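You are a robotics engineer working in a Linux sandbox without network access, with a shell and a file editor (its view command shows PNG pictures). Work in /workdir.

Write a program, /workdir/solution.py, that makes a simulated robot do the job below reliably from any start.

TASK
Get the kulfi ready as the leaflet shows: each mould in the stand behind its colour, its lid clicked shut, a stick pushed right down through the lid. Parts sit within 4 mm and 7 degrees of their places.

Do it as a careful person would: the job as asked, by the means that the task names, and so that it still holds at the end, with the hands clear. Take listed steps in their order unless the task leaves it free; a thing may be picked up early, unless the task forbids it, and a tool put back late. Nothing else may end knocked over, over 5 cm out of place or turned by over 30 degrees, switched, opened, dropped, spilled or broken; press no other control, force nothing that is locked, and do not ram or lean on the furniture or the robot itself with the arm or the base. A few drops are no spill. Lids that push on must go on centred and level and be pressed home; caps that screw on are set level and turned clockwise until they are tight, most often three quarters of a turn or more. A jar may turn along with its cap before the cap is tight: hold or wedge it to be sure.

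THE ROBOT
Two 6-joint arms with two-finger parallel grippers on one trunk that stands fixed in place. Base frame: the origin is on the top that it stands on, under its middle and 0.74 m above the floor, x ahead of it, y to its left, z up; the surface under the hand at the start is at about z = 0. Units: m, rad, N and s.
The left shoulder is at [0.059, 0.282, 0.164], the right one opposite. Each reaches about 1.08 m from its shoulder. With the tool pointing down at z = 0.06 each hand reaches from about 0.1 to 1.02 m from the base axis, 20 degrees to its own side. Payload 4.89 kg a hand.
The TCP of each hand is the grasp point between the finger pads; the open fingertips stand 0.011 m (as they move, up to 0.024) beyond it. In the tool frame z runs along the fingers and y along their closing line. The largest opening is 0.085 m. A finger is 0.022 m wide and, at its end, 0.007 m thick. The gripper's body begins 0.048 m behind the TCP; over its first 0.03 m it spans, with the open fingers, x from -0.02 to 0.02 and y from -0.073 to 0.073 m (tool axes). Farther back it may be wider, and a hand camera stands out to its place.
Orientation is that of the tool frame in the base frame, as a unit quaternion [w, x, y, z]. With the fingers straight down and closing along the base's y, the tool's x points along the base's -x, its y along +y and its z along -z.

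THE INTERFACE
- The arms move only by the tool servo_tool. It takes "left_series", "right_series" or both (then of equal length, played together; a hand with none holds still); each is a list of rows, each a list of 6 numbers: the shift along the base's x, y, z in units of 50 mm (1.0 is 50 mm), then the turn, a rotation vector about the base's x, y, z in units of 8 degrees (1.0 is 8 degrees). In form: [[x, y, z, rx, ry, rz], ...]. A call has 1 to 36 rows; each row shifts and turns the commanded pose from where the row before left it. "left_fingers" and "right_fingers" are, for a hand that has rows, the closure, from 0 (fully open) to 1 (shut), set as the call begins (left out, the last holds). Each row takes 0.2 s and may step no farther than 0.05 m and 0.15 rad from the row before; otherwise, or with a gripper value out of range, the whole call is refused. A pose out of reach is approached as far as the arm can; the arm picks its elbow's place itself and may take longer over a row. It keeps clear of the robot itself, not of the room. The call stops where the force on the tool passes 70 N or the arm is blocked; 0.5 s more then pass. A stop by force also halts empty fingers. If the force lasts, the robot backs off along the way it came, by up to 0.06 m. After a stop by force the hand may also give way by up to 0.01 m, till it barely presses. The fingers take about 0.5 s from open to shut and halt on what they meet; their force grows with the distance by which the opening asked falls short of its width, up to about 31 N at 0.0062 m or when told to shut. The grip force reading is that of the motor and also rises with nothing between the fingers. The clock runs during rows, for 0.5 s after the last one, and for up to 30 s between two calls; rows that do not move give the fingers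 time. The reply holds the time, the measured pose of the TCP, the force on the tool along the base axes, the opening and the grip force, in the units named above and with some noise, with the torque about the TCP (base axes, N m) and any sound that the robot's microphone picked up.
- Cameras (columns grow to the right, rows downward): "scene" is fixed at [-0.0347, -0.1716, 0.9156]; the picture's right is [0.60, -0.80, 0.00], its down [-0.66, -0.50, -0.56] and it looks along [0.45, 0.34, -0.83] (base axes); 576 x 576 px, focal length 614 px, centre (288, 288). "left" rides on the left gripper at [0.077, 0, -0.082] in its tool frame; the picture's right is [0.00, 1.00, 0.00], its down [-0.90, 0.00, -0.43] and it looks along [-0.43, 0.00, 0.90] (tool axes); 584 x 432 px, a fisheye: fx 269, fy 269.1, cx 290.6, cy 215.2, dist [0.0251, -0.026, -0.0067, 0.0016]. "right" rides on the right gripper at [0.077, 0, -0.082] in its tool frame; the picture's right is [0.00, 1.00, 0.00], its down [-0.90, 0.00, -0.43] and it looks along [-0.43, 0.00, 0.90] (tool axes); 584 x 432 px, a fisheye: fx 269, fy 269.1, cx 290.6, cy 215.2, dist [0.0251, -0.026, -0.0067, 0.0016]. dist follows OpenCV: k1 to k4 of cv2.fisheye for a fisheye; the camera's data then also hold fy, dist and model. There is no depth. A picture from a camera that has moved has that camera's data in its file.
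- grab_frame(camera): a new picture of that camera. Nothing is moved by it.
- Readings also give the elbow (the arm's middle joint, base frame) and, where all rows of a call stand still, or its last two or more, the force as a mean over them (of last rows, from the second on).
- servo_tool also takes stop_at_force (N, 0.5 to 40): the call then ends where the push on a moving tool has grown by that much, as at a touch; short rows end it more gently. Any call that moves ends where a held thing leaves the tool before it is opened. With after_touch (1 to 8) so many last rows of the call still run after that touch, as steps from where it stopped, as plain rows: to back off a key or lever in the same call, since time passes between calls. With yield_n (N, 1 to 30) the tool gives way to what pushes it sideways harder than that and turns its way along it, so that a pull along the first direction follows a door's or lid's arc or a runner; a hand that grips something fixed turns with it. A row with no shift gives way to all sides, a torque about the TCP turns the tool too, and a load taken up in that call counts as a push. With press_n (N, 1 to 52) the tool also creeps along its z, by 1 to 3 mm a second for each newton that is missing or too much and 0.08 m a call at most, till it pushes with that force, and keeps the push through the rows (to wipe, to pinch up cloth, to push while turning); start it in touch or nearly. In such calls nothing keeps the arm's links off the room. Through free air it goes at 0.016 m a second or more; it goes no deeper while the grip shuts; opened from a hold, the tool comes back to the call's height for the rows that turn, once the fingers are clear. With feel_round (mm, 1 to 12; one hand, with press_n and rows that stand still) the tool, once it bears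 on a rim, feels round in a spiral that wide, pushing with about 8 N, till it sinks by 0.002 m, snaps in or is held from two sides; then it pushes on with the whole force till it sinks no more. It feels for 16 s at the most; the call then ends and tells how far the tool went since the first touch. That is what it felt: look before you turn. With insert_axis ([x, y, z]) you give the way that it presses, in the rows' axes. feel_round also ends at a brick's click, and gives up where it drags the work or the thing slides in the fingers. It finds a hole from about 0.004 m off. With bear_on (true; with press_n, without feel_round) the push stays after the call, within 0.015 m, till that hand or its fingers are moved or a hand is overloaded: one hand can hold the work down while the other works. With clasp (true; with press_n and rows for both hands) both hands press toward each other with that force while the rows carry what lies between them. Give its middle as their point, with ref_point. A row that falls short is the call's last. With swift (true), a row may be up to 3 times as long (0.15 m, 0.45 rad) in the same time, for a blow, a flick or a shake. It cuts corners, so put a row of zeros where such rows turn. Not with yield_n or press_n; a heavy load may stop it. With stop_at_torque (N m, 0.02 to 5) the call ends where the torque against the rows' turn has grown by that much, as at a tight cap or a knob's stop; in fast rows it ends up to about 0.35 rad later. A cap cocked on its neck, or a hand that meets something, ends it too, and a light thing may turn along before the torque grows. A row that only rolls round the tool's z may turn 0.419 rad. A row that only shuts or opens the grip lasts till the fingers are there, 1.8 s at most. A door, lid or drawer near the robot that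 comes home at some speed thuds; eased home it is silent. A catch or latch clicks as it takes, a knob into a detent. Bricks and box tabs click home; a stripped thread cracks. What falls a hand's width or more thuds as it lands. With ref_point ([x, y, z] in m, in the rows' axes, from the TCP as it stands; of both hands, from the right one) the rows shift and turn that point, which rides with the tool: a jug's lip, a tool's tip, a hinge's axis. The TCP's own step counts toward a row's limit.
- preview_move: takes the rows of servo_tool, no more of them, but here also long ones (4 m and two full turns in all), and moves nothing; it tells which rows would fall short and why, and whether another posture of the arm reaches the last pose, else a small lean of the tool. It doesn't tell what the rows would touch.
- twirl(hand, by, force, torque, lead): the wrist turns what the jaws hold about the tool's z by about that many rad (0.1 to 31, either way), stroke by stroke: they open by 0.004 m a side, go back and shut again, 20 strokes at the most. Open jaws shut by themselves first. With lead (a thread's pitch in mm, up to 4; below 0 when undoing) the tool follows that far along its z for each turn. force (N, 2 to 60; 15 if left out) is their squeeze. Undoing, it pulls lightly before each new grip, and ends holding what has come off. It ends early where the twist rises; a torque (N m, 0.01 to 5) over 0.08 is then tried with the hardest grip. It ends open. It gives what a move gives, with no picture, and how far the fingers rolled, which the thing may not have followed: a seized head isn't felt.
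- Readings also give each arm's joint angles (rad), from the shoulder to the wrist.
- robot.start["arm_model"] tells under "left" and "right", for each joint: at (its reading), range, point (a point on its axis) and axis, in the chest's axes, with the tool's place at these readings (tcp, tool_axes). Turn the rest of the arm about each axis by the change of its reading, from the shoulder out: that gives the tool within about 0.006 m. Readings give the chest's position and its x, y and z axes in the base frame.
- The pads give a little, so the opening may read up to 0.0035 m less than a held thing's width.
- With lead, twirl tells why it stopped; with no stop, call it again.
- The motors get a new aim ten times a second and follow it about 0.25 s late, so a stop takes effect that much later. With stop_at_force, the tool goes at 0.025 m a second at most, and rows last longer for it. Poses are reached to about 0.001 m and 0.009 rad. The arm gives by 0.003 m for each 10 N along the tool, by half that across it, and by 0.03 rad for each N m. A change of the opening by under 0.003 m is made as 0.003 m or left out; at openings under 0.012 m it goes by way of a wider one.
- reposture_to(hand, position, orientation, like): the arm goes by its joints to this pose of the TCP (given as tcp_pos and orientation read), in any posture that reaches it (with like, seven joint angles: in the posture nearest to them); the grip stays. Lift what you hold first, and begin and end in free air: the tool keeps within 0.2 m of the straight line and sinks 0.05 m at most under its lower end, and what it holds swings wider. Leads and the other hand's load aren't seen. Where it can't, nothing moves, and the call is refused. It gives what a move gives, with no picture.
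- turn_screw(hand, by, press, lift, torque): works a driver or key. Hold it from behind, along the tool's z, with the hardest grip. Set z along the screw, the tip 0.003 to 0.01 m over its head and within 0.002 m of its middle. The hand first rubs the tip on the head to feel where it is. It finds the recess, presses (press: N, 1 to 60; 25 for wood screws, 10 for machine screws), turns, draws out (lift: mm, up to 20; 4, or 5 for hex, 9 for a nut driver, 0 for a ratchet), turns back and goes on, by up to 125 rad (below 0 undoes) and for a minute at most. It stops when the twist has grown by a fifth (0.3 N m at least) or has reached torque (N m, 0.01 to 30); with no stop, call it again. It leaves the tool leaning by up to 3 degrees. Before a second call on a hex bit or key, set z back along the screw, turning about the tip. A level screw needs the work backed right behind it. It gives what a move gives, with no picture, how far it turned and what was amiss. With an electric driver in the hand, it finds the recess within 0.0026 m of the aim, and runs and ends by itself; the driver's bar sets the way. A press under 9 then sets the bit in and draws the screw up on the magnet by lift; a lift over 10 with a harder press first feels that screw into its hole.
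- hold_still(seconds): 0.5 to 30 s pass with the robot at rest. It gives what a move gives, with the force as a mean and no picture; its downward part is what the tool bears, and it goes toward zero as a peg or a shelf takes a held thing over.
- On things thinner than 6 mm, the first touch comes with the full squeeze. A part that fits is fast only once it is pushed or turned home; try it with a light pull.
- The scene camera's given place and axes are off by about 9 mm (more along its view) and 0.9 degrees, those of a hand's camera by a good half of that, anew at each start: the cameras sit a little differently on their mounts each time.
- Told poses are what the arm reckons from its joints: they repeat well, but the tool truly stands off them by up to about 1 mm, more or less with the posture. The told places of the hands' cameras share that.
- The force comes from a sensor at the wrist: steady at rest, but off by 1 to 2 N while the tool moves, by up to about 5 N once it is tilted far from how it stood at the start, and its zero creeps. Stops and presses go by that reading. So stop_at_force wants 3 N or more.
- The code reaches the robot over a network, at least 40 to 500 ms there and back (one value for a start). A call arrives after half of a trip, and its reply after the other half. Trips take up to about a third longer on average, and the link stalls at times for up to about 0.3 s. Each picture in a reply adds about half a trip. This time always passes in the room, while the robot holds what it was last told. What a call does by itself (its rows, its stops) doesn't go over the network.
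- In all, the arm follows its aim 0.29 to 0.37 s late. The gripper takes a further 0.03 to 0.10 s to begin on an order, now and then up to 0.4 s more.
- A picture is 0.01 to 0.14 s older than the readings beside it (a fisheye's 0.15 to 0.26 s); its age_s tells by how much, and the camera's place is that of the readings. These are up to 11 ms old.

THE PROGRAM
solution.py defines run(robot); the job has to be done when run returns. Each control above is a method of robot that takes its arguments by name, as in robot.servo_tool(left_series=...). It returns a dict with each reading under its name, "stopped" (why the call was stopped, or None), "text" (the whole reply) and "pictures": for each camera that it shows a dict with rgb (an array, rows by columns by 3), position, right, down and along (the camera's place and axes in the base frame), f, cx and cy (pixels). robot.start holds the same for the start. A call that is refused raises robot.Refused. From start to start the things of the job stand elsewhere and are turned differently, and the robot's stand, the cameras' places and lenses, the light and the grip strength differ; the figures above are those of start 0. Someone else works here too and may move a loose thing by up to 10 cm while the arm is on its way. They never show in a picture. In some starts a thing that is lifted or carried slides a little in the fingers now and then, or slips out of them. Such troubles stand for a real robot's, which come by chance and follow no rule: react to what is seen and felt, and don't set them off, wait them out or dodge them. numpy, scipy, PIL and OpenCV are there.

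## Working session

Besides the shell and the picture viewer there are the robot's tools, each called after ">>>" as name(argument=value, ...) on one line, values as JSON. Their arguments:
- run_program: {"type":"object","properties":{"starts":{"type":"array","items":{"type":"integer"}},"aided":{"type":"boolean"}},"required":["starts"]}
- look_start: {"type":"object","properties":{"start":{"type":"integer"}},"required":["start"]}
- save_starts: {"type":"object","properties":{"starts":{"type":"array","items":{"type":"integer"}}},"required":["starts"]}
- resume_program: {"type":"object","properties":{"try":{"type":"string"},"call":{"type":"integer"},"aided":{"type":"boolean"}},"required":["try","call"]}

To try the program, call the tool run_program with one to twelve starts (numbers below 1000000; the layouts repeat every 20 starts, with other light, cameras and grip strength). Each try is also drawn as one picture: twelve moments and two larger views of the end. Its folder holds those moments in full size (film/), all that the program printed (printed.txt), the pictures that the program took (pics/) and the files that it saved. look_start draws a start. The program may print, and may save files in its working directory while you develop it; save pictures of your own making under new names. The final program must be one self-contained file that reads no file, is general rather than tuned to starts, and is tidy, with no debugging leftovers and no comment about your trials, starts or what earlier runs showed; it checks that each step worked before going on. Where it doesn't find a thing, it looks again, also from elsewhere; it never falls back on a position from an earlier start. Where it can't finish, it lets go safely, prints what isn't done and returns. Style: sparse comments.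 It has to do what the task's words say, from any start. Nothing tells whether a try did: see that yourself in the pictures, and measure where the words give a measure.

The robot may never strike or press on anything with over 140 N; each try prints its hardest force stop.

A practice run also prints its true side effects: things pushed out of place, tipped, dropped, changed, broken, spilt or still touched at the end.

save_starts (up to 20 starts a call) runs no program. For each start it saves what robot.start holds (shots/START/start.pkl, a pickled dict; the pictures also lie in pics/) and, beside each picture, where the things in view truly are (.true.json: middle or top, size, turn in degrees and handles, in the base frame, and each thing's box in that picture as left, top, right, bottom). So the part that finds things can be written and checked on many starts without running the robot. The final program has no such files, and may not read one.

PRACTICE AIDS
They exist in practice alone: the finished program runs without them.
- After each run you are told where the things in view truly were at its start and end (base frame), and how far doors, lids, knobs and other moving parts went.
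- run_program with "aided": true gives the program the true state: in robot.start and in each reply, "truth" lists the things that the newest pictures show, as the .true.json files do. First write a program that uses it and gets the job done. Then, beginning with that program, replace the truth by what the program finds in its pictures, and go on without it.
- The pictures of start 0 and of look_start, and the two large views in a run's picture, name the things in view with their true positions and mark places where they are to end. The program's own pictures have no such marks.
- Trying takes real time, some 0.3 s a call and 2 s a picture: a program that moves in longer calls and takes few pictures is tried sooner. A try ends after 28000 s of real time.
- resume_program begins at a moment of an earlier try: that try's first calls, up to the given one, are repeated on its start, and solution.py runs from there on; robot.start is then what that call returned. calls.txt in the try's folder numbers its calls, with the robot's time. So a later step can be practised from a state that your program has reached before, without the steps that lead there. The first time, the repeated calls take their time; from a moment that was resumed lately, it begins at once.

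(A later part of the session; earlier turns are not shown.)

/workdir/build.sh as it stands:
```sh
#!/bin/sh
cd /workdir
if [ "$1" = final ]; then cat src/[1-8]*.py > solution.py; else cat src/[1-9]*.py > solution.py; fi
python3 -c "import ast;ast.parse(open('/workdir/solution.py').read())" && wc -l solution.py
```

```bash
cd /workdir && sed -n 1,330p src/50_job.py
```

```text
# ---------------------------------------------------------------- moving and looking

OVERVIEWS = np.array([(0.29, 0.13, 0.36), (0.33, 0.33, 0.36), (0.33, -0.08, 0.36)])
CALIBRATION_TOUR = [(0.02, 0, 0.27, 0), (0, -0.02, 0.16, -90), (0, 0.02, 0.16, 80), (0, 0, 0.11, 0),
                    (0.1, 0.05, 0.2, 25), (0.1, -0.05, 0.2, -25)]
SEARCH_CENTRES = np.array([(0.32, y, 0) for y in (-0.28, -0.05, 0.2, 0.45, 0.7)]
                          + [(0.14, 0.05, 0), (0.14, 0.72, 0), (0.52, 0.55, 0), (0.52, -0.22, 0)])
PARKED = (0.40, -0.27, 0.62)
WAY_OUT = 0.04 * AHEAD + 0.05 * UP


def ways(start, goal):
    """Ways up, across and down, the plain and low ones first; the last kind slants away from the robot's body."""
    lifts = (0, 0.015, 0.03, 0.05, 0.075, 0.1, 0.14, 0.2, -0.04, -0.08, -0.12, -0.16, -0.2)
    for slanted, lift, bulge in product((False, True), lifts, (0, 0.06, 0.12)):
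        height = max(start.position[2], goal.position[2]) + lift - slanted * WAY_OUT[2]
        ends = [pose.at_height(max(pose.position[2], height)) for pose in (start, goal)]
        inner = [end.moved(WAY_OUT) for end in ends] if slanted else ends
        middle = Pose.of((inner[0].coordinates() + inner[1].coordinates()) / 2)
        middle = middle.moved(bulge * unit(at_height(middle.position - ARM_BASE, 0.0)))
        yield [ends[0], inner[0], *[middle] * (bulge > 0), inner[1], ends[1]], slanted


class Scout:
    """Gets the hand about and keeps the picture of the room up to date."""

    def __init__(self, robot):
        self.robot, self.arm, self.room = robot, Arm(robot, "left"), Room()
        self.mount, self.gain = np.zeros(6), np.ones(3)
        self.held = None

    def look(self):
        picture = self.robot.grab_frame(camera="left")["pictures"]["left"]
        return View(picture, self.mount, self.gain, self.arm.measured, self.arm.width)

    def reachable(self, *goals):
        high = goals[0].at_height(max(goals[0].position[2], 0.26))
        return self.arm.can_follow(goals[1:], [self.arm.pose.moved(WAY_OUT), high.moved(WAY_OUT), goals[0]])

    def plan_way(self, goal, slot=None, margin=0.012):
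        start, room, refusals = self.arm.pose, self.room, 0
        tight = min(room.shoulder_room([start, goal]), 0.006) - 0.003
        for way, slanted in ways(start, goal):
            across = between(way[0], [way[0], *way], 0.015, 0.15)
            clearance = room.clearance(across, max(self.arm.gap, self.arm.width), self.held, slot=slot)
            if clearance > min(margin, 0.004 if slanted else 1) and room.shoulder_room(across) > tight:
                way = [pose for last, pose in pairwise([start, *way, goal])
                       if np.abs(pose.coordinates() - last.coordinates()).max() > 1e-4] or [goal]
                if self.arm.can_follow(way):
                    return way
                refusals += 1
                if refusals == 3 and not self.reachable(goal):
                    break
        return None

    def travel(self, goal, **options):
        way = self.plan_way(goal, **options)
        if way is None:
            raise Setback("no clear way")
        self.arm.move(way)

    def look_from(self, pose):
        self.travel(pose)
        return self.look()

    def views_round(self, centre, height):
        """Three pictures of a place, from as near above it as the arm can get, with the held part left out."""
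        views = []
        for yaw in sorted((-90, 0, 90), key=lambda yaw: -yaw * self.arm.pose.coordinates()[6]):
            for share, z in ((0, height), (0, height + 0.05), (0.2, height + 0.03), (0.35, 0.25), (0.6, 0.3), (1, 0.36)):
                pose = pointing_down(at_height(centre + share * (OVERVIEWS[0] - centre), z), yaw)
                if self.room.room_at(pose, self.arm.gap, held=self.held) > 0.013 and (way := self.plan_way(pose)):
                    self.arm.move(way)
                    views.append(self.look().without([self.held.carried(self.arm.measured)] if self.held else []))
                    break
        if len(views) < 2:
            raise Setback("no way to look round")
        return views

    def prepare(self):
        other = Arm(self.robot, "right")
        other.move([other.pose.at_height(0.42), pointing_down(PARKED)])
        self.arm.move([self.arm.pose.at_height(0.38), pointing_down(at_height(OVERVIEWS[0], 0.38))])
        for place in OVERVIEWS:
            overview = self.look_from(pointing_down(place))
            self.gain = white_balance(overview.picture["rgb"])
            overview.develop(self.gain)
            if views := self.calibrate(find_level_lids(overview)):
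                break
        else:
            raise Setback("the lids can't be seen")
        overview.aim(self.mount)
        for place in (*OVERVIEWS[::-1], None):
            stand, moulds = fit_stand(overview, find_stand(overview)), find_standing_moulds(overview)
            if stand.score > 0.45:
                break
            if place is None:
                raise Setback("the stand can't be seen")
            overview = self.look_from(pointing_down(place))
        lids = find_level_lids(views[0])
        sticks = find_standing_sticks([views[0], *views[-2:]], square(np.mean([lid.top for lid in lids], 0), 0.2))
        self.room.stand = stand
        self.room.furnish(moulds, lids, strongest(sticks, 0.02, len(SLOTS)))

    def calibrate(self, lids):
        """Looks at the lids from all round to learn how the camera sits; returns the views if they agree."""
        if len(lids) < 4:
            return None
        centre = at_height(np.median([lid.top for lid in lids], 0), 0.0)
        views = [self.look_from(pointing_down(centre + place[:3], place[3])) for place in CALIBRATION_TOUR]
        lids = find_level_lids(views[0])
        if len(lids) < 3:
            return None
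        self.mount, support = calibrate(views, lids)
        return views if min(support) >= 2 else None

    def survey(self, centre, radius=0.2, height=0.2, kinds=SHAPES):
        """Finds anew what stands and lies round a place."""
        room = self.room
        views = self.views_round(centre, height)
        over_stand = radius > 0.1 and apart(centre, room.stand.middle) < 0.14
        if over_stand:
            self.find_stand_again(views)
        for kind in kinds:
            old = [part for part in room.loose if part.kind == kind and np.abs(part.middle - centre)[:2].max() < radius]
            expected = old + [Part(kind, room.stand.place(slot, SEATED_RIM_Z), shape=ABOVE_PLATE)
                              for slot in SLOTS if kind in COLOURS and room.stage[slot] == EMPTY]
            masked = [view.without([part for part in room.in_stand() if part.kind == kind]) for view in views]
            found = find_parts(masked, square(centre, radius), kind, expected, room.can_rest)
            room.loose = found + [part for part in room.loose if (part not in old or not in_sight(masked, part))
                                  and all(new.distance(part.middle) > 0.003 for new in found)]
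        if over_stand:
            self.check_slots(views)
        return views

    def find_stand_again(self, views):
        room = self.room
        filled = [slot for slot in SLOTS if room.stage[slot] > EMPTY]
        fits = [fit_stand(view.without(room.in_stand()), room.stand, filled) for view in views]
        if max(stand.score for stand in fits) < 0.45:
            fits += [fit_stand(view, find_stand(view, room.stand.colours), filled) for view in views]
        best = max(fits, key=lambda stand: stand.score)
        if best.score > 0.4:
            room.stand = best

    def check_slots(self, views):
        """Sets a place of the stand back where the part that went in last is plainly missing."""
        room = self.room
        for slot in SLOTS:
            while room.stage[slot] in (MOULD_IN, LID_SHUT, DONE):
                index = (MOULD_IN, LID_SHUT, DONE).index(room.stage[slot])
                part = room.finished(slot)[index]
                hidden = not in_sight(views, part) or any(other.distance(part.top) < 0.03 for other in room.loose)
                if hidden or fit(views, part, level(0.001)).score > 0.5 * part.sure:
                    break
                room.stage[slot] = (EMPTY, MOULD_IN, LID_SHUT)[index]

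    def search(self, kind):
        """Looks all over the table till a part of that kind turns up."""
        for centre in sorted(SEARCH_CENTRES, key=lambda centre: apart(centre, self.arm.pose.position)):
            self.survey(centre)
            if any(part.kind == kind for part in self.room.loose):
                return True
        return False


# ---------------------------------------------------------------- picking up and putting down

class Picker(Scout):
    def __init__(self, robot):
        super().__init__(robot)
        self.well_held, self.misses = False, []

    def missed_near(self, position, rotation=None):
        return sum(np.linalg.norm(miss.position - position) < 0.04 if rotation is None else
                   np.linalg.norm(miss.position - position) < 0.015 and abs(miss.rotation[:, 1] @ rotation[:, 1]) > 0.8
                   for miss in self.misses)

    def plan_grasp(self, part, relay=True, most=300):
        def possible(grasp):
            pose = grasp_pose(grasp, grasp.part)
            return self.reachable(hover_over(pose, 0.05, 0.45), pose.moved(UP * 0.05), pose, pose.moved(UP * 0.06),
                                  pose.moved(UP * 0.06 + WAY_OUT))

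        options = [(cost + 1.5 * self.missed_near(*grasp_pose(grasp, grasp.part)), grasp)
                   for cost, grasp in grasp_options(part, relay)]
        return cheapest(options, lambda g: self.room.room_at(grasp_pose(g, g.part), g.gap, ignore=part), possible, most)

    def fetch(self, kind):
        """Picks up the handiest part of that kind."""
        parts = sorted((part for part in self.room.loose if part.kind == kind), key=lambda part: (
            self.missed_near(part.top), part.tilt > 1, apart(part.top, self.room.stand.middle)))
        for part in parts:
            if grasp := self.plan_grasp(part):
                break
        else:
            self.survey(parts[0].middle)
            raise Setback(f"no {kind} can be gripped")
        views = []
        if not part.is_level or part.tilt > 90:
            views, old = self.survey(part.middle, 0.09, part.floor + 0.11, [kind]), part
            near = [part for part in self.room.loose if part.kind == kind and apart(part.middle, old.middle) < 0.03]
            part = min(near, key=lambda part: apart(part.middle, old.middle), default=None)
            grasp = part and self.plan_grasp(part)
            if not grasp:
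                self.misses.append(Pose(old.top, DOWN))
                raise Setback(f"the {kind} doesn't lie as it seemed to")
        self.room.loose[self.room.loose.index(part)] = grasp.part
        self.pick(grasp, views)

    def refit(self, views, part, spread):
        """The part as the newest pictures show it."""
        seen = fit(views, part, level(spread)) if part.is_level else fit_freely(views, part, 0.001)
        self.room.loose.remove(part)
        if rate(views[-1:], part.kind, seen.top[None], seen.axis, shape=seen.shape)[0] < 0.8 * part.sure:
            raise Setback(f"the {part.kind} isn't where it was")
        self.room.loose.append(seen)
        return seen

    def pick(self, grasp, views):
        arm, part, kind = self.arm, grasp.part, grasp.part.kind
        pose = grasp_pose(grasp, part)
        clear = max(part.surface()[:, 2].max() + 0.04 - pose.position[2], 0.03)
        hovers = [hover_over(pose, clear, 0.45)]
        if kind == "stick" and part.is_level:
            hover = pose.moved(UP * (clear - 0.008))
            hovers = [hover.twisted(np.copysign(1.0, -hover.coordinates()[6])), hover]
        arm.gap = grasp.gap
        self.misses.append(pose)
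        views = views + [self.look_from(hover) for hover in hovers]
        part = self.refit(views, part, 0.003)
        pose = grasp_pose(grasp, part)
        self.travel(pose.moved(UP * (clear - 0.008)), margin=0.003)
        touched = self.lower_fingers(pose, kind)
        part = self.refit([*views, self.look()], part, 0.001)
        pose = grasp_pose(grasp, part)
        if not touched and np.linalg.norm(pose.position - arm.measured.position) > 0.0012:
            self.lower_fingers(pose, kind)
        arm.fingers(0.0)
        if abs(arm.width - grasp.width) > 0.002 + 0.08 * grasp.width:
            raise Setback(f"the fingers didn't shut on the {kind}")
        self.room.loose.remove(part)
        self.misses.pop()
        held = part.relative(arm.measured)
        axis = held.axis if abs(held.axis[1]) > 0.7 else unit(held.axis * [1, 0, 1])
        self.held = Part(kind, (held.top - held.axis * grasp.depth) * [1, 0, 1] + axis * grasp.depth, axis)
        self.well_held = grasp.depth == GRIPS[kind].depth and (kind != "lid" or part.tilt < 0.1)
        arm.move([arm.pose.moved(UP * (0.04 if kind == "stick" else 0.02))], 0.012)

    def lower_fingers(self, pose, kind):
        """Brings the open fingers round a part; returns whether they came down on what it lies on."""
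        if not self.arm.feel(pose, 5):
            return False
        if self.arm.measured.position[2] - pose.position[2] > 0.003 + 0.3 * SHAPES[kind].top_radius:
            raise Setback("something is in the fingers' way")
        self.arm.move([self.arm.pose.at_height(self.arm.measured.position[2] + 0.0007)])
        return True

    def check_grip(self):
        if self.arm.width < min(self.held.shape.foot_radius, 0.01) - 0.0005:
            raise Setback(f"the {self.held.kind} has slipped out")

    def release(self, height):
        self.arm.fingers(min(self.arm.width + 0.014, OPEN))
        self.held = None
        self.arm.move([self.arm.pose.moved(UP * height)], 0.02)

    def rests(self):
        """The held part at rest on a board, as upright as can be, each with a cost and the hand's pose."""
        held, axis = self.held, DOWN @ self.held.axis
        for tilt, side in product(REST_TILTS[held.kind], (0, np.pi)):
            rotation = turn(swing(axis, tipped(tilt, np.arctan2(axis[1], axis[0]) + side))) @ DOWN
            if slant(rotation) > MOST_SLANT + 5 or (side and tilt % 180 == 0):
                continue
            for spot, yaw in product(self.room.spots, np.radians(range(0, 360, 30))):
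                turned = turn(UP * yaw) @ rotation
                part = resting(held.kind, spot, turned @ held.axis)
                pose = off_the_floor(Pose(part.top - turned @ held.top, turned), part, self.arm.width, OPEN)
                crowd = min([0.08] + [thing.distance(part.middle) for thing in (self.room.holder, *self.room.loose) if thing])
                rank = REST_TILTS[held.kind].index(tilt)
                yield 10 * rank + awkwardness(pose) + 3 * apart(spot, self.arm.pose.position) - 30 * crowd, (part, pose)

    def put_down(self):
        """Sets the held part down where it can be gripped better."""
        def possible(rest):
            part, pose = rest
            return (self.reachable(pose.moved(UP * 0.06 + WAY_OUT), pose.moved(UP * 0.06), pose)
                    and self.plan_grasp(part, part.tilt > 100, 8))

        gap = min(self.arm.width + 0.014, OPEN)
        rest = cheapest(self.rests(), lambda r: self.room.room_at(r[1], gap, held=self.held), possible, 80)
        if rest is None:
            raise Setback(f"there's nowhere to put the {self.held.kind} down")
        part, pose = rest
        self.travel(pose.moved(UP * 0.02), margin=0.005)
        self.check_grip()
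        self.arm.feel(pose.moved(-UP * 0.006), 4, 0.002)
        self.room.loose.append(part)
        self.release(0.06)


# ---------------------------------------------------------------- the job

STICK_RISE = 0.02
GOALS = {**dict.fromkeys(COLOURS, (SEATED_RIM_Z, 0.06, 0.0)), "lid": (SHUT_LID_Z, 0.035, 0.7),
         "stick": (SUNK_STICK_Z + STICK_RISE, SHUT_LID_Z + STICK.length + 0.035 - SUNK_STICK_Z - STICK_RISE, 0.0)}
PATIENCE = 12
LEFT_UNDONE = ("no mould", "no lid", "its lid isn't shut", "no stick", "its stick isn't right down")


class Job(Picker):
    def __init__(self, robot):
        super().__init__(robot)
        self.slot, self.failures, self.patience = None, Counter(), dict.fromkeys(SHAPES, PATIENCE)

    def holding(self, top, rotation):
        """The hand's pose that puts the top of the held part there, upright, with the least turn from that rotation."""
        rotation = turn(swing(rotation @ self.held.axis, UP)) @ rotation
        return Pose(top - rotation @ self.held.top, rotation)

    def plan_placing(self, slot):
        """The poses for a look at the place and for letting the held part go there; None if there are none."""
        z, height, share = GOALS[self.held.kind]
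        top, gap = self.room.stand.place(slot, z), self.arm.width + 0.014
        upright = self.holding(top, DOWN).rotation
        if slant(upright) > MOST_SLANT + 8:
            return None
        poses = [self.holding(top, turn(UP * np.radians(yaw)) @ upright) for yaw in range(0, 360, 15)]
```

```bash
cd /workdir && sed -n 331,580p src/50_job.py; cat src/90_dev.py; cat dev/lg.sh; cat dev/lib.py; cat dev/sv.py
```

```text
        pose = cheapest([(awkwardness(p), p) for p in poses],
                        lambda p: min(self.room.room_at(p, gap, slot=slot),
                                      self.room.clearance([hover_over(p, height, share)], gap, self.held) - 0.008),
                        lambda p: self.reachable(hover_over(p, height, share), p.moved(UP * height), p))
        return pose and (hover_over(pose, height, share), pose)

    def slide(self, view):
        """The held part as the view shows it, if it has plainly moved in the fingers."""
        x, y, z = view.pose.rotation.T
        part = self.held.carried(view.pose)
        if part.kind == "lid":
            part.kind = "outline"
        seen = fit([view], part, [x * 0.002, z * 0.002], [y * 0.07, x * 0.04], 0.006)
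        shift = np.abs(view.project(seen.surface()) - view.project(part.surface())).mean()
        before = rate([view], part.kind, part.top[None], part.axis, shape=part.shape)[0]
        return seen if shift > 1.8 and seen.score > (1.25 if part.kind == "outline" else 1.08) * before else None

    def seat_mould(self, slot, view, pose):
        room = self.room
        if seen := self.slide(view):
            self.held = seen.relative(view.pose)
        filled = [s for s in SLOTS if room.stage[s] > EMPTY]
        stand = fit_stand(view.without([self.held.carried(view.pose), *room.in_stand()]), room.stand, filled)
        if stand.score > 0.35:
            room.stand = stand
        elif not self.failures[slot]:
            raise Setback("the stand isn't where it was")
        pose = self.holding(room.stand.place(slot, SEATED_RIM_Z), pose.rotation)
        self.travel(pose.moved(UP * 0.046), margin=0.003)
        self.arm.feel(pose.moved(-UP * 0.008), 5)
        self.check_grip()
        if self.held.carried(self.arm.measured).top[2] > SEATED_RIM_Z + 0.008:
            self.well_held = False
            raise Setback("the mould doesn't go into the stand")
        room.stage[slot] = MOULD_IN
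        self.release(0.045)
        view = self.look_from(hover_over(pose, 0.055 if slant(pose.rotation) < 35 else 0.1, 0.45))
        seen = fit([view], room.finished(slot)[0], level(0.002))
        if seen.score < 0.35 or apart(seen.top, room.stand.place(slot, 0)) > 0.004:
            room.stage[slot] = EMPTY
            raise Setback("the mould doesn't stand in its place")

    def set_lid(self, slot, view, pose):
        room, arm = self.room, self.arm
        if self.slide(view):
            self.well_held = False
            return
        view = view.without([self.held.carried(view.pose)])
        mould = fit([view], room.finished(slot)[0], level(0.002))
        if mould.score < 0.35:
            raise Setback("the mould isn't where it was")
        pose = self.holding(at_height(rim_middle(view, mould.top), SHUT_LID_Z), pose.rotation)
        self.travel(pose.moved(UP * 0.015), margin=0.001)
        arm.snapped = False
        if touched := arm.feel(pose.moved(UP * 0.005), 3, 0.0012):
            arm.feel_round(0.004, 12)
        else:
            touched = arm.feel(pose.moved(-UP * 0.006), 6)
        self.check_grip()
        if not arm.snapped and (not touched or self.held.carried(arm.measured).top[2] > SHUT_LID_Z + 0.005):
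            self.well_held = False
            raise Setback("the lid doesn't go over the rim")
        if not arm.snapped:
            arm.push(26)
        room.stage[slot] = LID_SHUT if arm.snapped else LID_ON
        self.release(0.035)

    def point_at(self, slot, z, height):
        """Brings the shut fingertips that high over a place; returns the pose in which they would be at z."""
        top = self.room.stand.place(slot, z)
        rotations = [turn(UP * np.radians(yaw)) @ DOWN for yaw in range(0, 360, 15)]
        poses = [Pose(top - rotation[:, 2] * fingertip(0.0), rotation) for rotation in rotations]
        pose = cheapest([(awkwardness(p), p) for p in poses], lambda p: self.room.room_at(p, 0.0, slot=slot),
                        lambda p: self.reachable(p.moved(UP * height), p))
        if pose is None:
            raise Setback("no way to press")
        self.arm.gap = 0.0
        self.travel(pose.moved(UP * height), margin=0.003)
        return pose

    def press_lid(self, slot):
        arm, pose = self.arm, self.point_at(slot, SHUT_LID_Z, 0.02)
        arm.snapped, lowest = False, np.inf
        if arm.feel(pose.moved(-UP * 0.006), 5) and arm.measured.position[2] < pose.position[2] + 0.012:
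            for force in (32, 44, 56):
                if not arm.snapped:
                    lowest = arm.push(force)
        shut = arm.snapped or lowest < pose.position[2] + 0.0015
        self.room.stage[slot] = LID_SHUT if shut else MOULD_IN
        if not shut:
            raise Setback("the lid doesn't click shut")
        arm.move([pose.moved(UP * 0.02)])

    def sight_foot(self, view, z):
        """Where the held stick's foot shows, given its height."""
        ray = stick_end(view, self.held.carried(view.pose))
        if ray is None:
            raise Setback("the stick's foot can't be seen")
        return view.meet(ray, z)

    def correct_stick(self, foot, pose):
        """Takes it that the stick has turned about the pads and slid along itself till its foot is there."""
        pads = UP * (fingertip(0.005) - GRIPS["stick"].from_tip)
        pinch = self.held.top - self.held.axis * ((self.held.top - pads) @ self.held.axis)
        axis = unit(pose.position + pose.rotation @ pinch - foot)
        self.held = Part("stick", foot + axis * STICK.length, axis).relative(pose)

    def probe(self, point, reach):
        """Lowers the stick's foot on to a point of a lid; returns where it shows and how much too low it got."""
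        arm = self.arm
        pose = self.holding(point + UP * STICK.length, arm.pose.rotation)
        arm.move([arm.pose.at_height(max(arm.pose.position[2], pose.position[2] + 0.01)), pose.moved(UP * reach)], 0.01)
        touched = arm.feel(pose.moved(-UP * reach), 4, 0.002)
        self.check_grip()
        return self.sight_foot(self.look(), SHUT_LID_Z), pose.position[2] - arm.measured.position[2], touched

    def set_stick(self, slot, view, pose):
        room, arm = self.room, self.arm
        stick = self.held.carried(view.pose)
        lid = fit([view.without([stick])], room.finished(slot)[1], level(0.002))
        hole = lid_hole(view, lid.top)
        if lid.score < 0.4 or hole is None:
            raise Setback("the lid isn't where it was")
        self.correct_stick(self.sight_foot(view, stick.foot[2]), view.pose)
        # a touch beside the hole tells just how far the stick stands out of the fingers
        for side in (0.01, -0.01, 0.013):
            foot, _, touched = self.probe(hole + side * view.pose.rotation[:, 1], 0.018)
            if touched:
                self.correct_stick(foot, arm.measured)
                if 0.006 < apart(foot, hole) < 0.022:
                    break
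        else:
            raise Setback("the stick doesn't meet the lid")
        for miss in (0, 0, 0.002, -0.002, 0.0035, -0.0035):
            foot, sunk, _ = self.probe(hole + miss * unit(at_height(view.eye - hole, 0.0)), 0.008)
            if sunk > 0.002 and apart(foot, hole) < 0.007:
                break
            if sunk < 0.002:
                self.correct_stick(foot, arm.measured)
        else:
            raise Setback("the stick doesn't find the hole")
        above_lid = GOALS["stick"][0] - STICK.length - SHUT_LID_Z
        arm.feel(arm.pose.moved(UP * (above_lid + sunk)), 30)
        room.stage[slot] = STICK_IN
        self.release(0.08)

    def press_stick(self, slot):
        arm, pose = self.arm, self.point_at(slot, SUNK_STICK_Z, 0.068)
        if not arm.feel(pose.moved(-UP * 0.008), 30 + 5 * min(self.failures[slot], 2)):
            self.room.stage[slot] = LID_SHUT
            raise Setback("there is no stick to press")
        if arm.measured.position[2] > pose.position[2] + 0.003:
            raise Setback("the stick isn't right down")
        self.room.stage[slot] = DONE
        arm.move([pose.moved(UP * 0.02)])

    def next_slots(self):
        """The places to work on, best first: all moulds come before the lids, and these before the sticks."""
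        room = self.room
        slots = [slot for slot in SLOTS if room.stage[slot] < DONE and self.patience[room.wanted(slot)] > 0]
        step = min(((room.stage[slot] + 1) // 2 for slot in slots), default=0)
        return sorted((slot for slot in slots if (room.stage[slot] + 1) // 2 == step), key=lambda slot: (
            self.held is not None and room.wanted(slot) != self.held.kind,
            -self.patience[room.wanted(slot)], self.failures[slot], -room.stage[slot],
            room.stand.colours.index(slot[0]) != 1))

    def advance(self, slots):
        """Takes the next step at one of the places; returns whether that brought the job on."""
        room, slot = self.room, slots[0]
        kind, before = room.wanted(slot), sum(room.stage.values())
        self.slot = slot
        if not self.held and room.stage[slot] in (LID_ON, STICK_IN):
            (self.press_lid if kind == "lid" else self.press_stick)(slot)
            return True
        if not self.held:
            if not any(part.kind == kind for part in room.loose) and not self.search(kind):
                self.patience[kind] -= PATIENCE // 2
                return False
            self.fetch(kind)
        for self.slot in slots:
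            if (self.well_held and room.wanted(self.slot) == self.held.kind and room.stage[self.slot] not in (LID_ON, STICK_IN)
                    and (poses := self.plan_placing(self.slot))):
                view = self.look_from(poses[0])
                self.check_grip()
                {"lid": self.set_lid, "stick": self.set_stick}.get(kind, self.seat_mould)(self.slot, view, poses[1])
                break
        else:
            self.put_down()
        return sum(room.stage.values()) > before

    def back_off(self):
        """Frees the hand after a setback and finds out whether it still holds its part."""
        arm = self.arm
        if self.held:
            arm.fingers(0.0)
            if arm.width < min(self.held.shape.foot_radius, 0.01) - 0.0005:
                self.held = None
        if not self.held:
            arm.fingers(min(arm.width + 0.014, OPEN))
        if arm.pose.position[2] < 0.2:
            arm.play(between(arm.pose, [arm.pose.moved(UP * 0.05)], 0.015, 0.1))
        arm.pose = arm.measured

    def work(self):
        self.prepare()
        checked, trouble = False, False
        for _ in range(20 * len(SLOTS)):
            slots = self.next_slots()
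            if checked and not slots:
                break
            kind = self.room.wanted(slots[0]) if slots else "stick"
            try:
                if trouble:
                    trouble = False
                    self.back_off()
                    self.survey(self.arm.pose.position)
                elif not slots:
                    self.survey(self.room.stand.middle, height=0.24, kinds=())
                    checked = True
                elif self.advance(slots):
                    self.patience[kind], self.failures[self.slot], checked = PATIENCE, 0, False
                else:
                    self.patience[kind] -= 1
            except Setback as why:
                print("setback:", why)
                self.patience[kind] -= 1
                self.failures[self.slot] += 1
                trouble = True

    def leave(self):
        """Puts down what the hand still holds and takes the hand clear."""
        for step in (self.back_off, self.put_down, lambda: self.travel(pointing_down(OVERVIEWS[0]))):
            try:
                if self.held or step != self.put_down:
                    step()
            except Setback as why:
                print("setback:", why)


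def run(robot):
    job = Job(robot)
    try:
        job.work()
    except Setback as why:
        print("can't go on:", why)
    job.leave()
    undone = [f"{colour} place {row + 1}: {LEFT_UNDONE[stage]}" for (colour, row), stage in job.room.stage.items() if stage < DONE]
    print("not done: " + "; ".join(undone) if undone else "all six are ready")


# DEV LOGGING
import pickle as _pk, time as _t, functools as _ft, traceback as _tb
_LOG = open('log.txt', 'w', buffering=1); _shots = []; _state = {'truth': None, 'n': 0}
def _f(v):
    if isinstance(v, Part): return '%s[%s %s s%.2f]' % (v.kind, _f(v.top), 'L' if v.is_level and v.tilt < 1 else 't%.0f/%.0f' % (v.tilt, np.degrees(np.arctan2(v.axis[1], v.axis[0]))), v.score)
    if isinstance(v, Stand): return 'Stand[%.1f %.1f %.1f s%.2f]' % (v.pose[0]*1e3, v.pose[1]*1e3, np.degrees(v.pose[2]), v.score)
    if isinstance(v, Pose): c = v.coordinates(); return 'P[%s lean%.0f,%.0f tw%.0f]' % (_f(v.position), *np.degrees(c[3:5]), np.degrees(c[6]))
    if isinstance(v, View): return 'V%d' % getattr(v, 'n', -1)
    if isinstance(v, Grasp): return 'G[%s lean%.0f d%.0f gap%.0f]' % (_f(grasp_pose(v, v.part)), np.degrees(np.arccos(-v.part.axis @ v.rotation[:, 2]*0.99999)), v.depth*1e3, v.gap*1e3)
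    if isinstance(v, np.ndarray): return '(' + ' '.join('%.1f' % (x * 1e3) for x in v.ravel()[:9]) + ')'
    if isinstance(v, (list, tuple)): return '[' + ', '.join(_f(x) for x in v) + ']'
    if isinstance(v, float): return '%.4g' % v
    return str(v)
def _log(*a): print(*a, file=_LOG)
_depth = [0]
def _trace(owner, name, args=True, enter=False):
    fn = owner[name] if isinstance(owner, dict) else getattr(owner, name)
    @_ft.wraps(fn)
    def w(*a, **k):
        shown = a if isinstance(owner, dict) else a[1:]
        if enter: _log('>>', name, _f(shown), 'call', _state['n'])
        quiet = _depth[0] > 0
        if not enter: _depth[0] += 1
        t0 = _t.process_time()
        try: r = fn(*a, **k)
        except Setback as e:
            if enter: _log('!!', name, e)
            raise
        finally:
            if not enter: _depth[0] -= 1
        dt = _t.process_time() - t0
        if not quiet and (not enter or r is not None): _log('   ', name, _f(shown[:args]) if args else '', '->', _f(r), '%.1fs' % dt if dt > 0.7 else '')
        return r
    if isinstance(owner, dict): owner[name] = w
    else: setattr(owner, name, w)
for _n in [n for n in ('fit', 'fit_stand', 'fit_freely', 'lid_hole', 'stick_end', 'find_stand', 'find_level_lids', 'find_parts', 'find_standing_moulds', 'find_standing_sticks', 'find_lying', 'find_loose', 'calibrate', 'rim_middle') if n in globals()]: _trace(globals(), _n, 0 if _n == 'find_parts' else 2)
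for _n in ('prepare', 'survey', 'search', 'check_slots', 'fetch', 'pick', 'put_down', 'seat_mould', 'set_lid', 'press_lid', 'set_stick', 'press_stick', 'back_off', 'leave'): _trace(Job, _n, 0, True)
for _n in ('plan_grasp', 'plan_placing', 'slide'): _trace(Job, _n, 1)
_trace(Job, 'probe', 0, True)
class _Spy:
    def __init__(s, r): s._r = r; s.start = r.start; s.Refused = r.Refused
    def __getattr__(s, n):
        def call(**k):
            d = getattr(s._r, n)(**k); _state['n'] += 1
            if n == 'servo_tool' and 'left_series' in k:
                _log('      #%d t%.0f rows%d %s -> %s w%.1f g%.0f F%s %s %s' % (_state['n'], d['clock'], len(k['left_series']), {a: b for a, b in k.items() if not a.startswith('left_')} or '', _f(np.array(d['left_tcp_pos'])), d['left_grip_width'] * 1e3, d['left_grip_force'], d['left_contact_force'], (d['stopped'] or '')[:70], d.get('heard') or ''))
            if n == 'preview_move' and 'left hand would fall short' in d: _log('      preview', len(k['left_series']), str(d['left hand would fall short'])[:150])
            if n == 'servo_tool' and 'short' in d['text']: _log('      text', d['text'][:300].replace('\n', ' '))
            if n == 'grab_frame': _state['truth'] = d.get('truth')
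            return d
        return call
_look0 = Job.look
def _look(self):
    v = _look0(self); v.n = len(_shots)
    pic = dict(v.picture); pic['png'] = cv2.imencode('.png', pic.pop('rgb'))[1].tobytes()
    _shots.append(dict(pic=pic, tcp=v.pose.position, R=v.pose.rotation, w=v.gap, mount=self.mount, gain=self.gain, truth=_state['truth'], call=_state['n'],
                       held=self.held and (self.held.kind, self.held.top, self.held.axis), stand=self.room.stand and self.room.stand.pose, stage=dict(self.room.stage)))
    near = sorted(_state['truth'] or [], key=lambda t: np.linalg.norm(np.array(t['centre']) - v.pose.position))[:2]
    _log('    LOOK V%d' % v.n, _f(v.pose), 'held', _f(self.held), ' | '.join('%s %s t%s z%s' % (t['name'], t['centre'], t.get('tilt'), t.get('foot_top_z')) for t in near))
    return v
Job.look = _look
import os as _os
_states = {}
def _plain(o):
    if isinstance(o, Part): return ('Part', o.kind, o.top, o.axis, o.score, tuple(o.shape))
    if isinstance(o, Stand): return ('Stand', o.pose, o.colours, o.score)
    if isinstance(o, Box): return ('Box', *o.pose, o.half, o.height)
    if isinstance(o, list): return [_plain(x) for x in o]
    if isinstance(o, dict): return {k: _plain(x) for k, x in o.items()}
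    return o
def _rich(o):
    if isinstance(o, tuple) and o and isinstance(o[0], str) and o[0] == 'Part': return Part(*o[1:5], Shape(*o[5]))
    if isinstance(o, tuple) and o and isinstance(o[0], str) and o[0] in ('Part', 'Stand', 'Box'): return globals()[o[0]](*o[1:])
    if isinstance(o, list): return [_rich(x) for x in o]
    if isinstance(o, dict): return {k: _rich(x) for k, x in o.items()}
    return o
def _keep(name):
    fn = getattr(Job, name)
    def w(self, *a, **k):
        _states[_state['n']] = dict(mount=self.mount, gain=self.gain, held=_plain(self.held), gap=self.arm.gap, well=self.well_held, room=_plain(vars(self.room)))
        return fn(self, *a, **k)
    setattr(Job, name, w)
for _n in ('advance', 'survey'): _keep(_n)
_adv0 = Job.advance
def _adv(self, slots):
    _log('== ADVANCE call', _state['n'], slots[0], ''.join(str(x) for x in self.room.stage.values()), 'held', _f(self.held), list(self.patience.values()))
    try: return _adv0(self, slots)
    except Setback as e: _log('!!!', e); raise
Job.advance = _adv
_prepare0 = Job.prepare
def _prepare(self):
    if self.robot.start['clock'] < 1: return _prepare0(self)
    run, call = open('/workdir/dev/resume.txt').read().split()
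    st = _pk.load(open('/workdir/runs/%s/states.pkl' % run, 'rb'))[int(call)]
    self.mount, self.gain, self.held, self.arm.gap = st['mount'], st['gain'], _rich(st['held']), st['gap']
    vars(self.room).update(_rich(st['room'])); self.well_held = st['well']
Job.prepare = _prepare
if _os.path.exists('/workdir/dev/extra.py'): exec(open('/workdir/dev/extra.py').read())
_run0 = run
def run(robot):
    try: _run0(_Spy(robot))
    except BaseException: _log(_tb.format_exc()); raise
    finally: _pk.dump(_states, open('states.pkl', 'wb')); _pk.dump(_shots, open('shots.pkl', 'wb')); _log('cpu', _t.process_time())
#!/bin/sh
# lg.sh run from-pattern count [width]
awk -v pat="$2" '$0~pat{p=1} p' /workdir/runs/$1/log.txt | grep -v ">> plan_\|plan_placing  ->\|>> check_hold\|check_hold  ->\|>> release" | sed 's/stopped in row \([0-9]*\) (left hand): the force on the tool changed.*as muc/TOUCH\1/; s/stopped in row \([0-9]*\) (left hand): the force on the tool changed by as much/TOUCH\1/; s/tilt0.0 //g; s/stop_at_force/F/; s/^ *//' | cut -c1-${4:-200} | head -$3
import glob,sys,pickle,time
sys.path.insert(0,'/workdir/dev')
from mont import mont
for f in sorted(glob.glob('/workdir/src/[1-8]*.py')): exec(compile(open(f).read(),f,'exec'))
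np.set_printoptions(precision=2,suppress=True,linewidth=200)
def mkview(d,mount=np.zeros(6),gain=np.ones(3),gap=None):
    return View(d['pictures']['left'],mount,gain,Pose(d['tcp'],d['R']),gap if gap is not None else d.get('w',0.085))
def bgr(v,s=1): return cv2.resize((np.clip(v.rgb,0,1)*255).astype(np.uint8)[:,:,::-1],None,fx=s,fy=s,interpolation=cv2.INTER_CUBIC)
def dots(im,uv,s=1,c=(0,255,255),r=1):
    for p in uv.reshape(-1,2): cv2.circle(im,tuple(int(round(((x+0.5)*s-0.5)*8)) for x in p),r*8,c,-1,cv2.LINE_AA,3)
def draw(im,v,part,s=1,c=(0,255,255)):
    uv,n,o,i=outline(v,part.shape,part.top[None],part.axis[None]); dots(im,uv[(o+i)>0],s,c)
def load(run):
    return pickle.load(open(glob.glob('/workdir/runs/%s/shots.pkl'%run)[0],'rb'))
def view(S,k,mount=None,gain=None):
    d=S[k]; pic=dict(d['pic']); pic['rgb']=cv2.imdecode(np.frombuffer(pic.pop('png'),np.uint8),1)
    v=View(pic,S[-1]['mount'] if mount is None else mount,S[-1]['gain'] if gain is None else gain,Pose(d['tcp'],d['R']),d['w']); v.n=k
    v.held=d['held'] and Part(*d['held']); v.truth=d['truth']; return v
def tile(v,im=None,s=2,box=(170,410,130,390)):
    im=bgr(v,s) if im is None else im
    im=im[int(box[2]*s):int(box[3]*s),int(box[0]*s):int(box[1]*s)].copy(); cv2.putText(im,'V%d'%v.n,(5,20),0,0.7,(0,255,255),2); return im
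from lib import *
# sv.py run cols mode ids...
S=load(sys.argv[1]); full=sys.argv[3]=='f'
cv2.imwrite('dev/m1.png',mont([tile(view(S,int(k)),s=1,box=(0,584,0,432)) if full else tile(view(S,int(k)),s=1.6) for k in sys.argv[4:]],int(sys.argv[2])))
```

```bash
cd /workdir && ./build.sh && ls runs | tail -5 && ls dev
```

```text
1755 solution.py
012_start48
013_start40
013_start41
013_start43
013_start52
a.png
base.py
cal005.pkl
cam.py
extra_dropdata.py
f1.py
f2.py
f3.py
f4.py
f5.py
f6.py
lg.sh
lib.py
m1.png
m2.png
mont.py
o2.txt
resume.txt
show.py
showfull.py
slides.py
src_v1
src_v2
sv.py
t1.py
t10.py
t11.py
t12.py
t13.py
t14.py
t15.py
t2.py
t3.py
t4.py
t5.py
t6.py
t7.py
t8.py
t9.py
```

>>> run_program(starts=[1], aided=true)

```text
start 1: the program ran to its end; ended at 4849 s after 2294 calls; force stops 0; side effects: none; picture: runs/014_start1/film.png
truly, at the start (base frame, m): kulfi stand middle [0.344, 0.206, 0.022], turned -92.0 degrees; green mould middle [0.399, 0.485, 0.046], turned -81.0 degrees; bamboo stick middle [0.427, 0.029, 0.064], turned -90.0 degrees; green mould middle [0.279, 0.544, 0.046], turned -81.0 degrees; bamboo stick middle [0.427, -0.007, 0.064], turned -90.0 degrees; orange mould middle [0.301, 0.393, 0.046], turned -81.0 degrees; bamboo stick middle [0.427, -0.043, 0.064], turned -90.0 degrees; orange mould middle [0.388, 0.56, 0.046], turned -81.0 degrees; bamboo stick middle [0.427, -0.079, 0.064], turned -90.0 degrees; pink mould middle [0.29, 0.468, 0.046], turned -81.0 degrees; bamboo stick middle [0.427, -0.115, 0.064], turned -90.0 degrees; pink mould middle [0.41, 0.41, 0.046], turned -81.0 degrees; bamboo stick middle [0.427, -0.151, 0.064], turned -90.0 degrees; mould lid middle [0.259, 0.019, 0.016],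 turned 90.0 degrees; mould lid middle [0.259, -0.061, 0.016], turned 90.0 degrees; mould lid middle [0.259, -0.141, 0.016], turned 90.0 degrees
truly, at the end (base frame, m): kulfi stand middle [0.345, 0.206, 0.022], turned -92.0 degrees; green mould middle [0.411, 0.41, 0.046], turned -22.0 degrees; bamboo stick middle [0.229, 0.021, 0.034], turned -88.0 degrees; green mould middle [0.372, -0.002, 0.029], turned -121.0 degrees; bamboo stick middle [0.428, -0.007, 0.064], turned -90.0 degrees; orange mould middle [0.318, 0.207, 0.047], turned -74.0 degrees; bamboo stick middle [0.412, 0.41, 0.084], turned 162.0 degrees; orange mould middle [0.192, 0.022, 0.024], turned -92.0 degrees; bamboo stick middle [0.428, -0.079, 0.064], turned -90.0 degrees; pink mould middle [0.386, 0.128, 0.047], turned -75.0 degrees; bamboo stick middle [0.339, 0.016, 0.033], turned -117.0 degrees; pink mould middle [0.235, 0.223, 0.038], turned -102.0 degrees; bamboo stick middle [0.259, 0.224, 0.067], turned -54.0 degrees; mould lid middle [0.255, 0.224, 0.064], turned 71.0 degrees; mould lid middle [0.411, 0.41, 0.08], turned 135.0 degrees; mould lid middle [0.392, 0.117, 0.079], turned 96.0 degrees
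setback: the mould doesn't go into the stand
setback: the pink isn't where it was
setback: there is no stick to press
setback: the stick isn't where it was
setback: there is no stick to press
setback: the lid isn't where it was
setback: the arm fell short
setback: the mould doesn't go into the stand
setback: the green isn't where it was
setback: the arm fell short
setback: there is no stick to press
setback: the lid isn't where it was
setback: the arm fell short
setback: the arm fell short
setback: the arm fell short
setback: the arm fell short
setback: there is no stick to press
setback: the pink doesn't lie as it seemed to
setback: the orange doesn't lie as it seemed to
setback: the pink doesn't lie as it seemed to
setback: the orange doesn't lie as it seemed to
setback: the pink doesn't lie as it seemed to
setback: the orange doesn't lie as it seemed to
setback: the pink doesn't lie as it seemed to
setback: the orange doesn't lie as it seemed to
setback: the pink doesn't lie as it seemed to
setback: the orange isn't where it was
setback: the pink doesn't lie as it seemed to
setback: the orange isn't where it was
setback: the pink doesn't lie as it seemed to
setback: the orange isn't where it was
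setback: the pink doesn't lie as it seemed to
setback: the orange isn't where it was
setback: the pink doesn't lie as it seemed to
setback: the orange isn't where it was
setback: the pink doesn't lie as it seemed to
setback: the orange isn't where it was
setback: the pink doesn't lie as it seemed to
setback: the orange isn't where it was
setback: the pink doesn't lie as it seemed to
setback: the orange isn't where it was
setback: the stick doesn't lie as it seemed to
setback: there is no stick to press
setback: the stick doesn't lie as it seemed to
setback: the lid isn't where it was
not done: green place 1: no mould; green place 2: no mould; orange place 1: no mould; orange place 2: no mould; pink place 1: no lid; pink place 2: no mould
```

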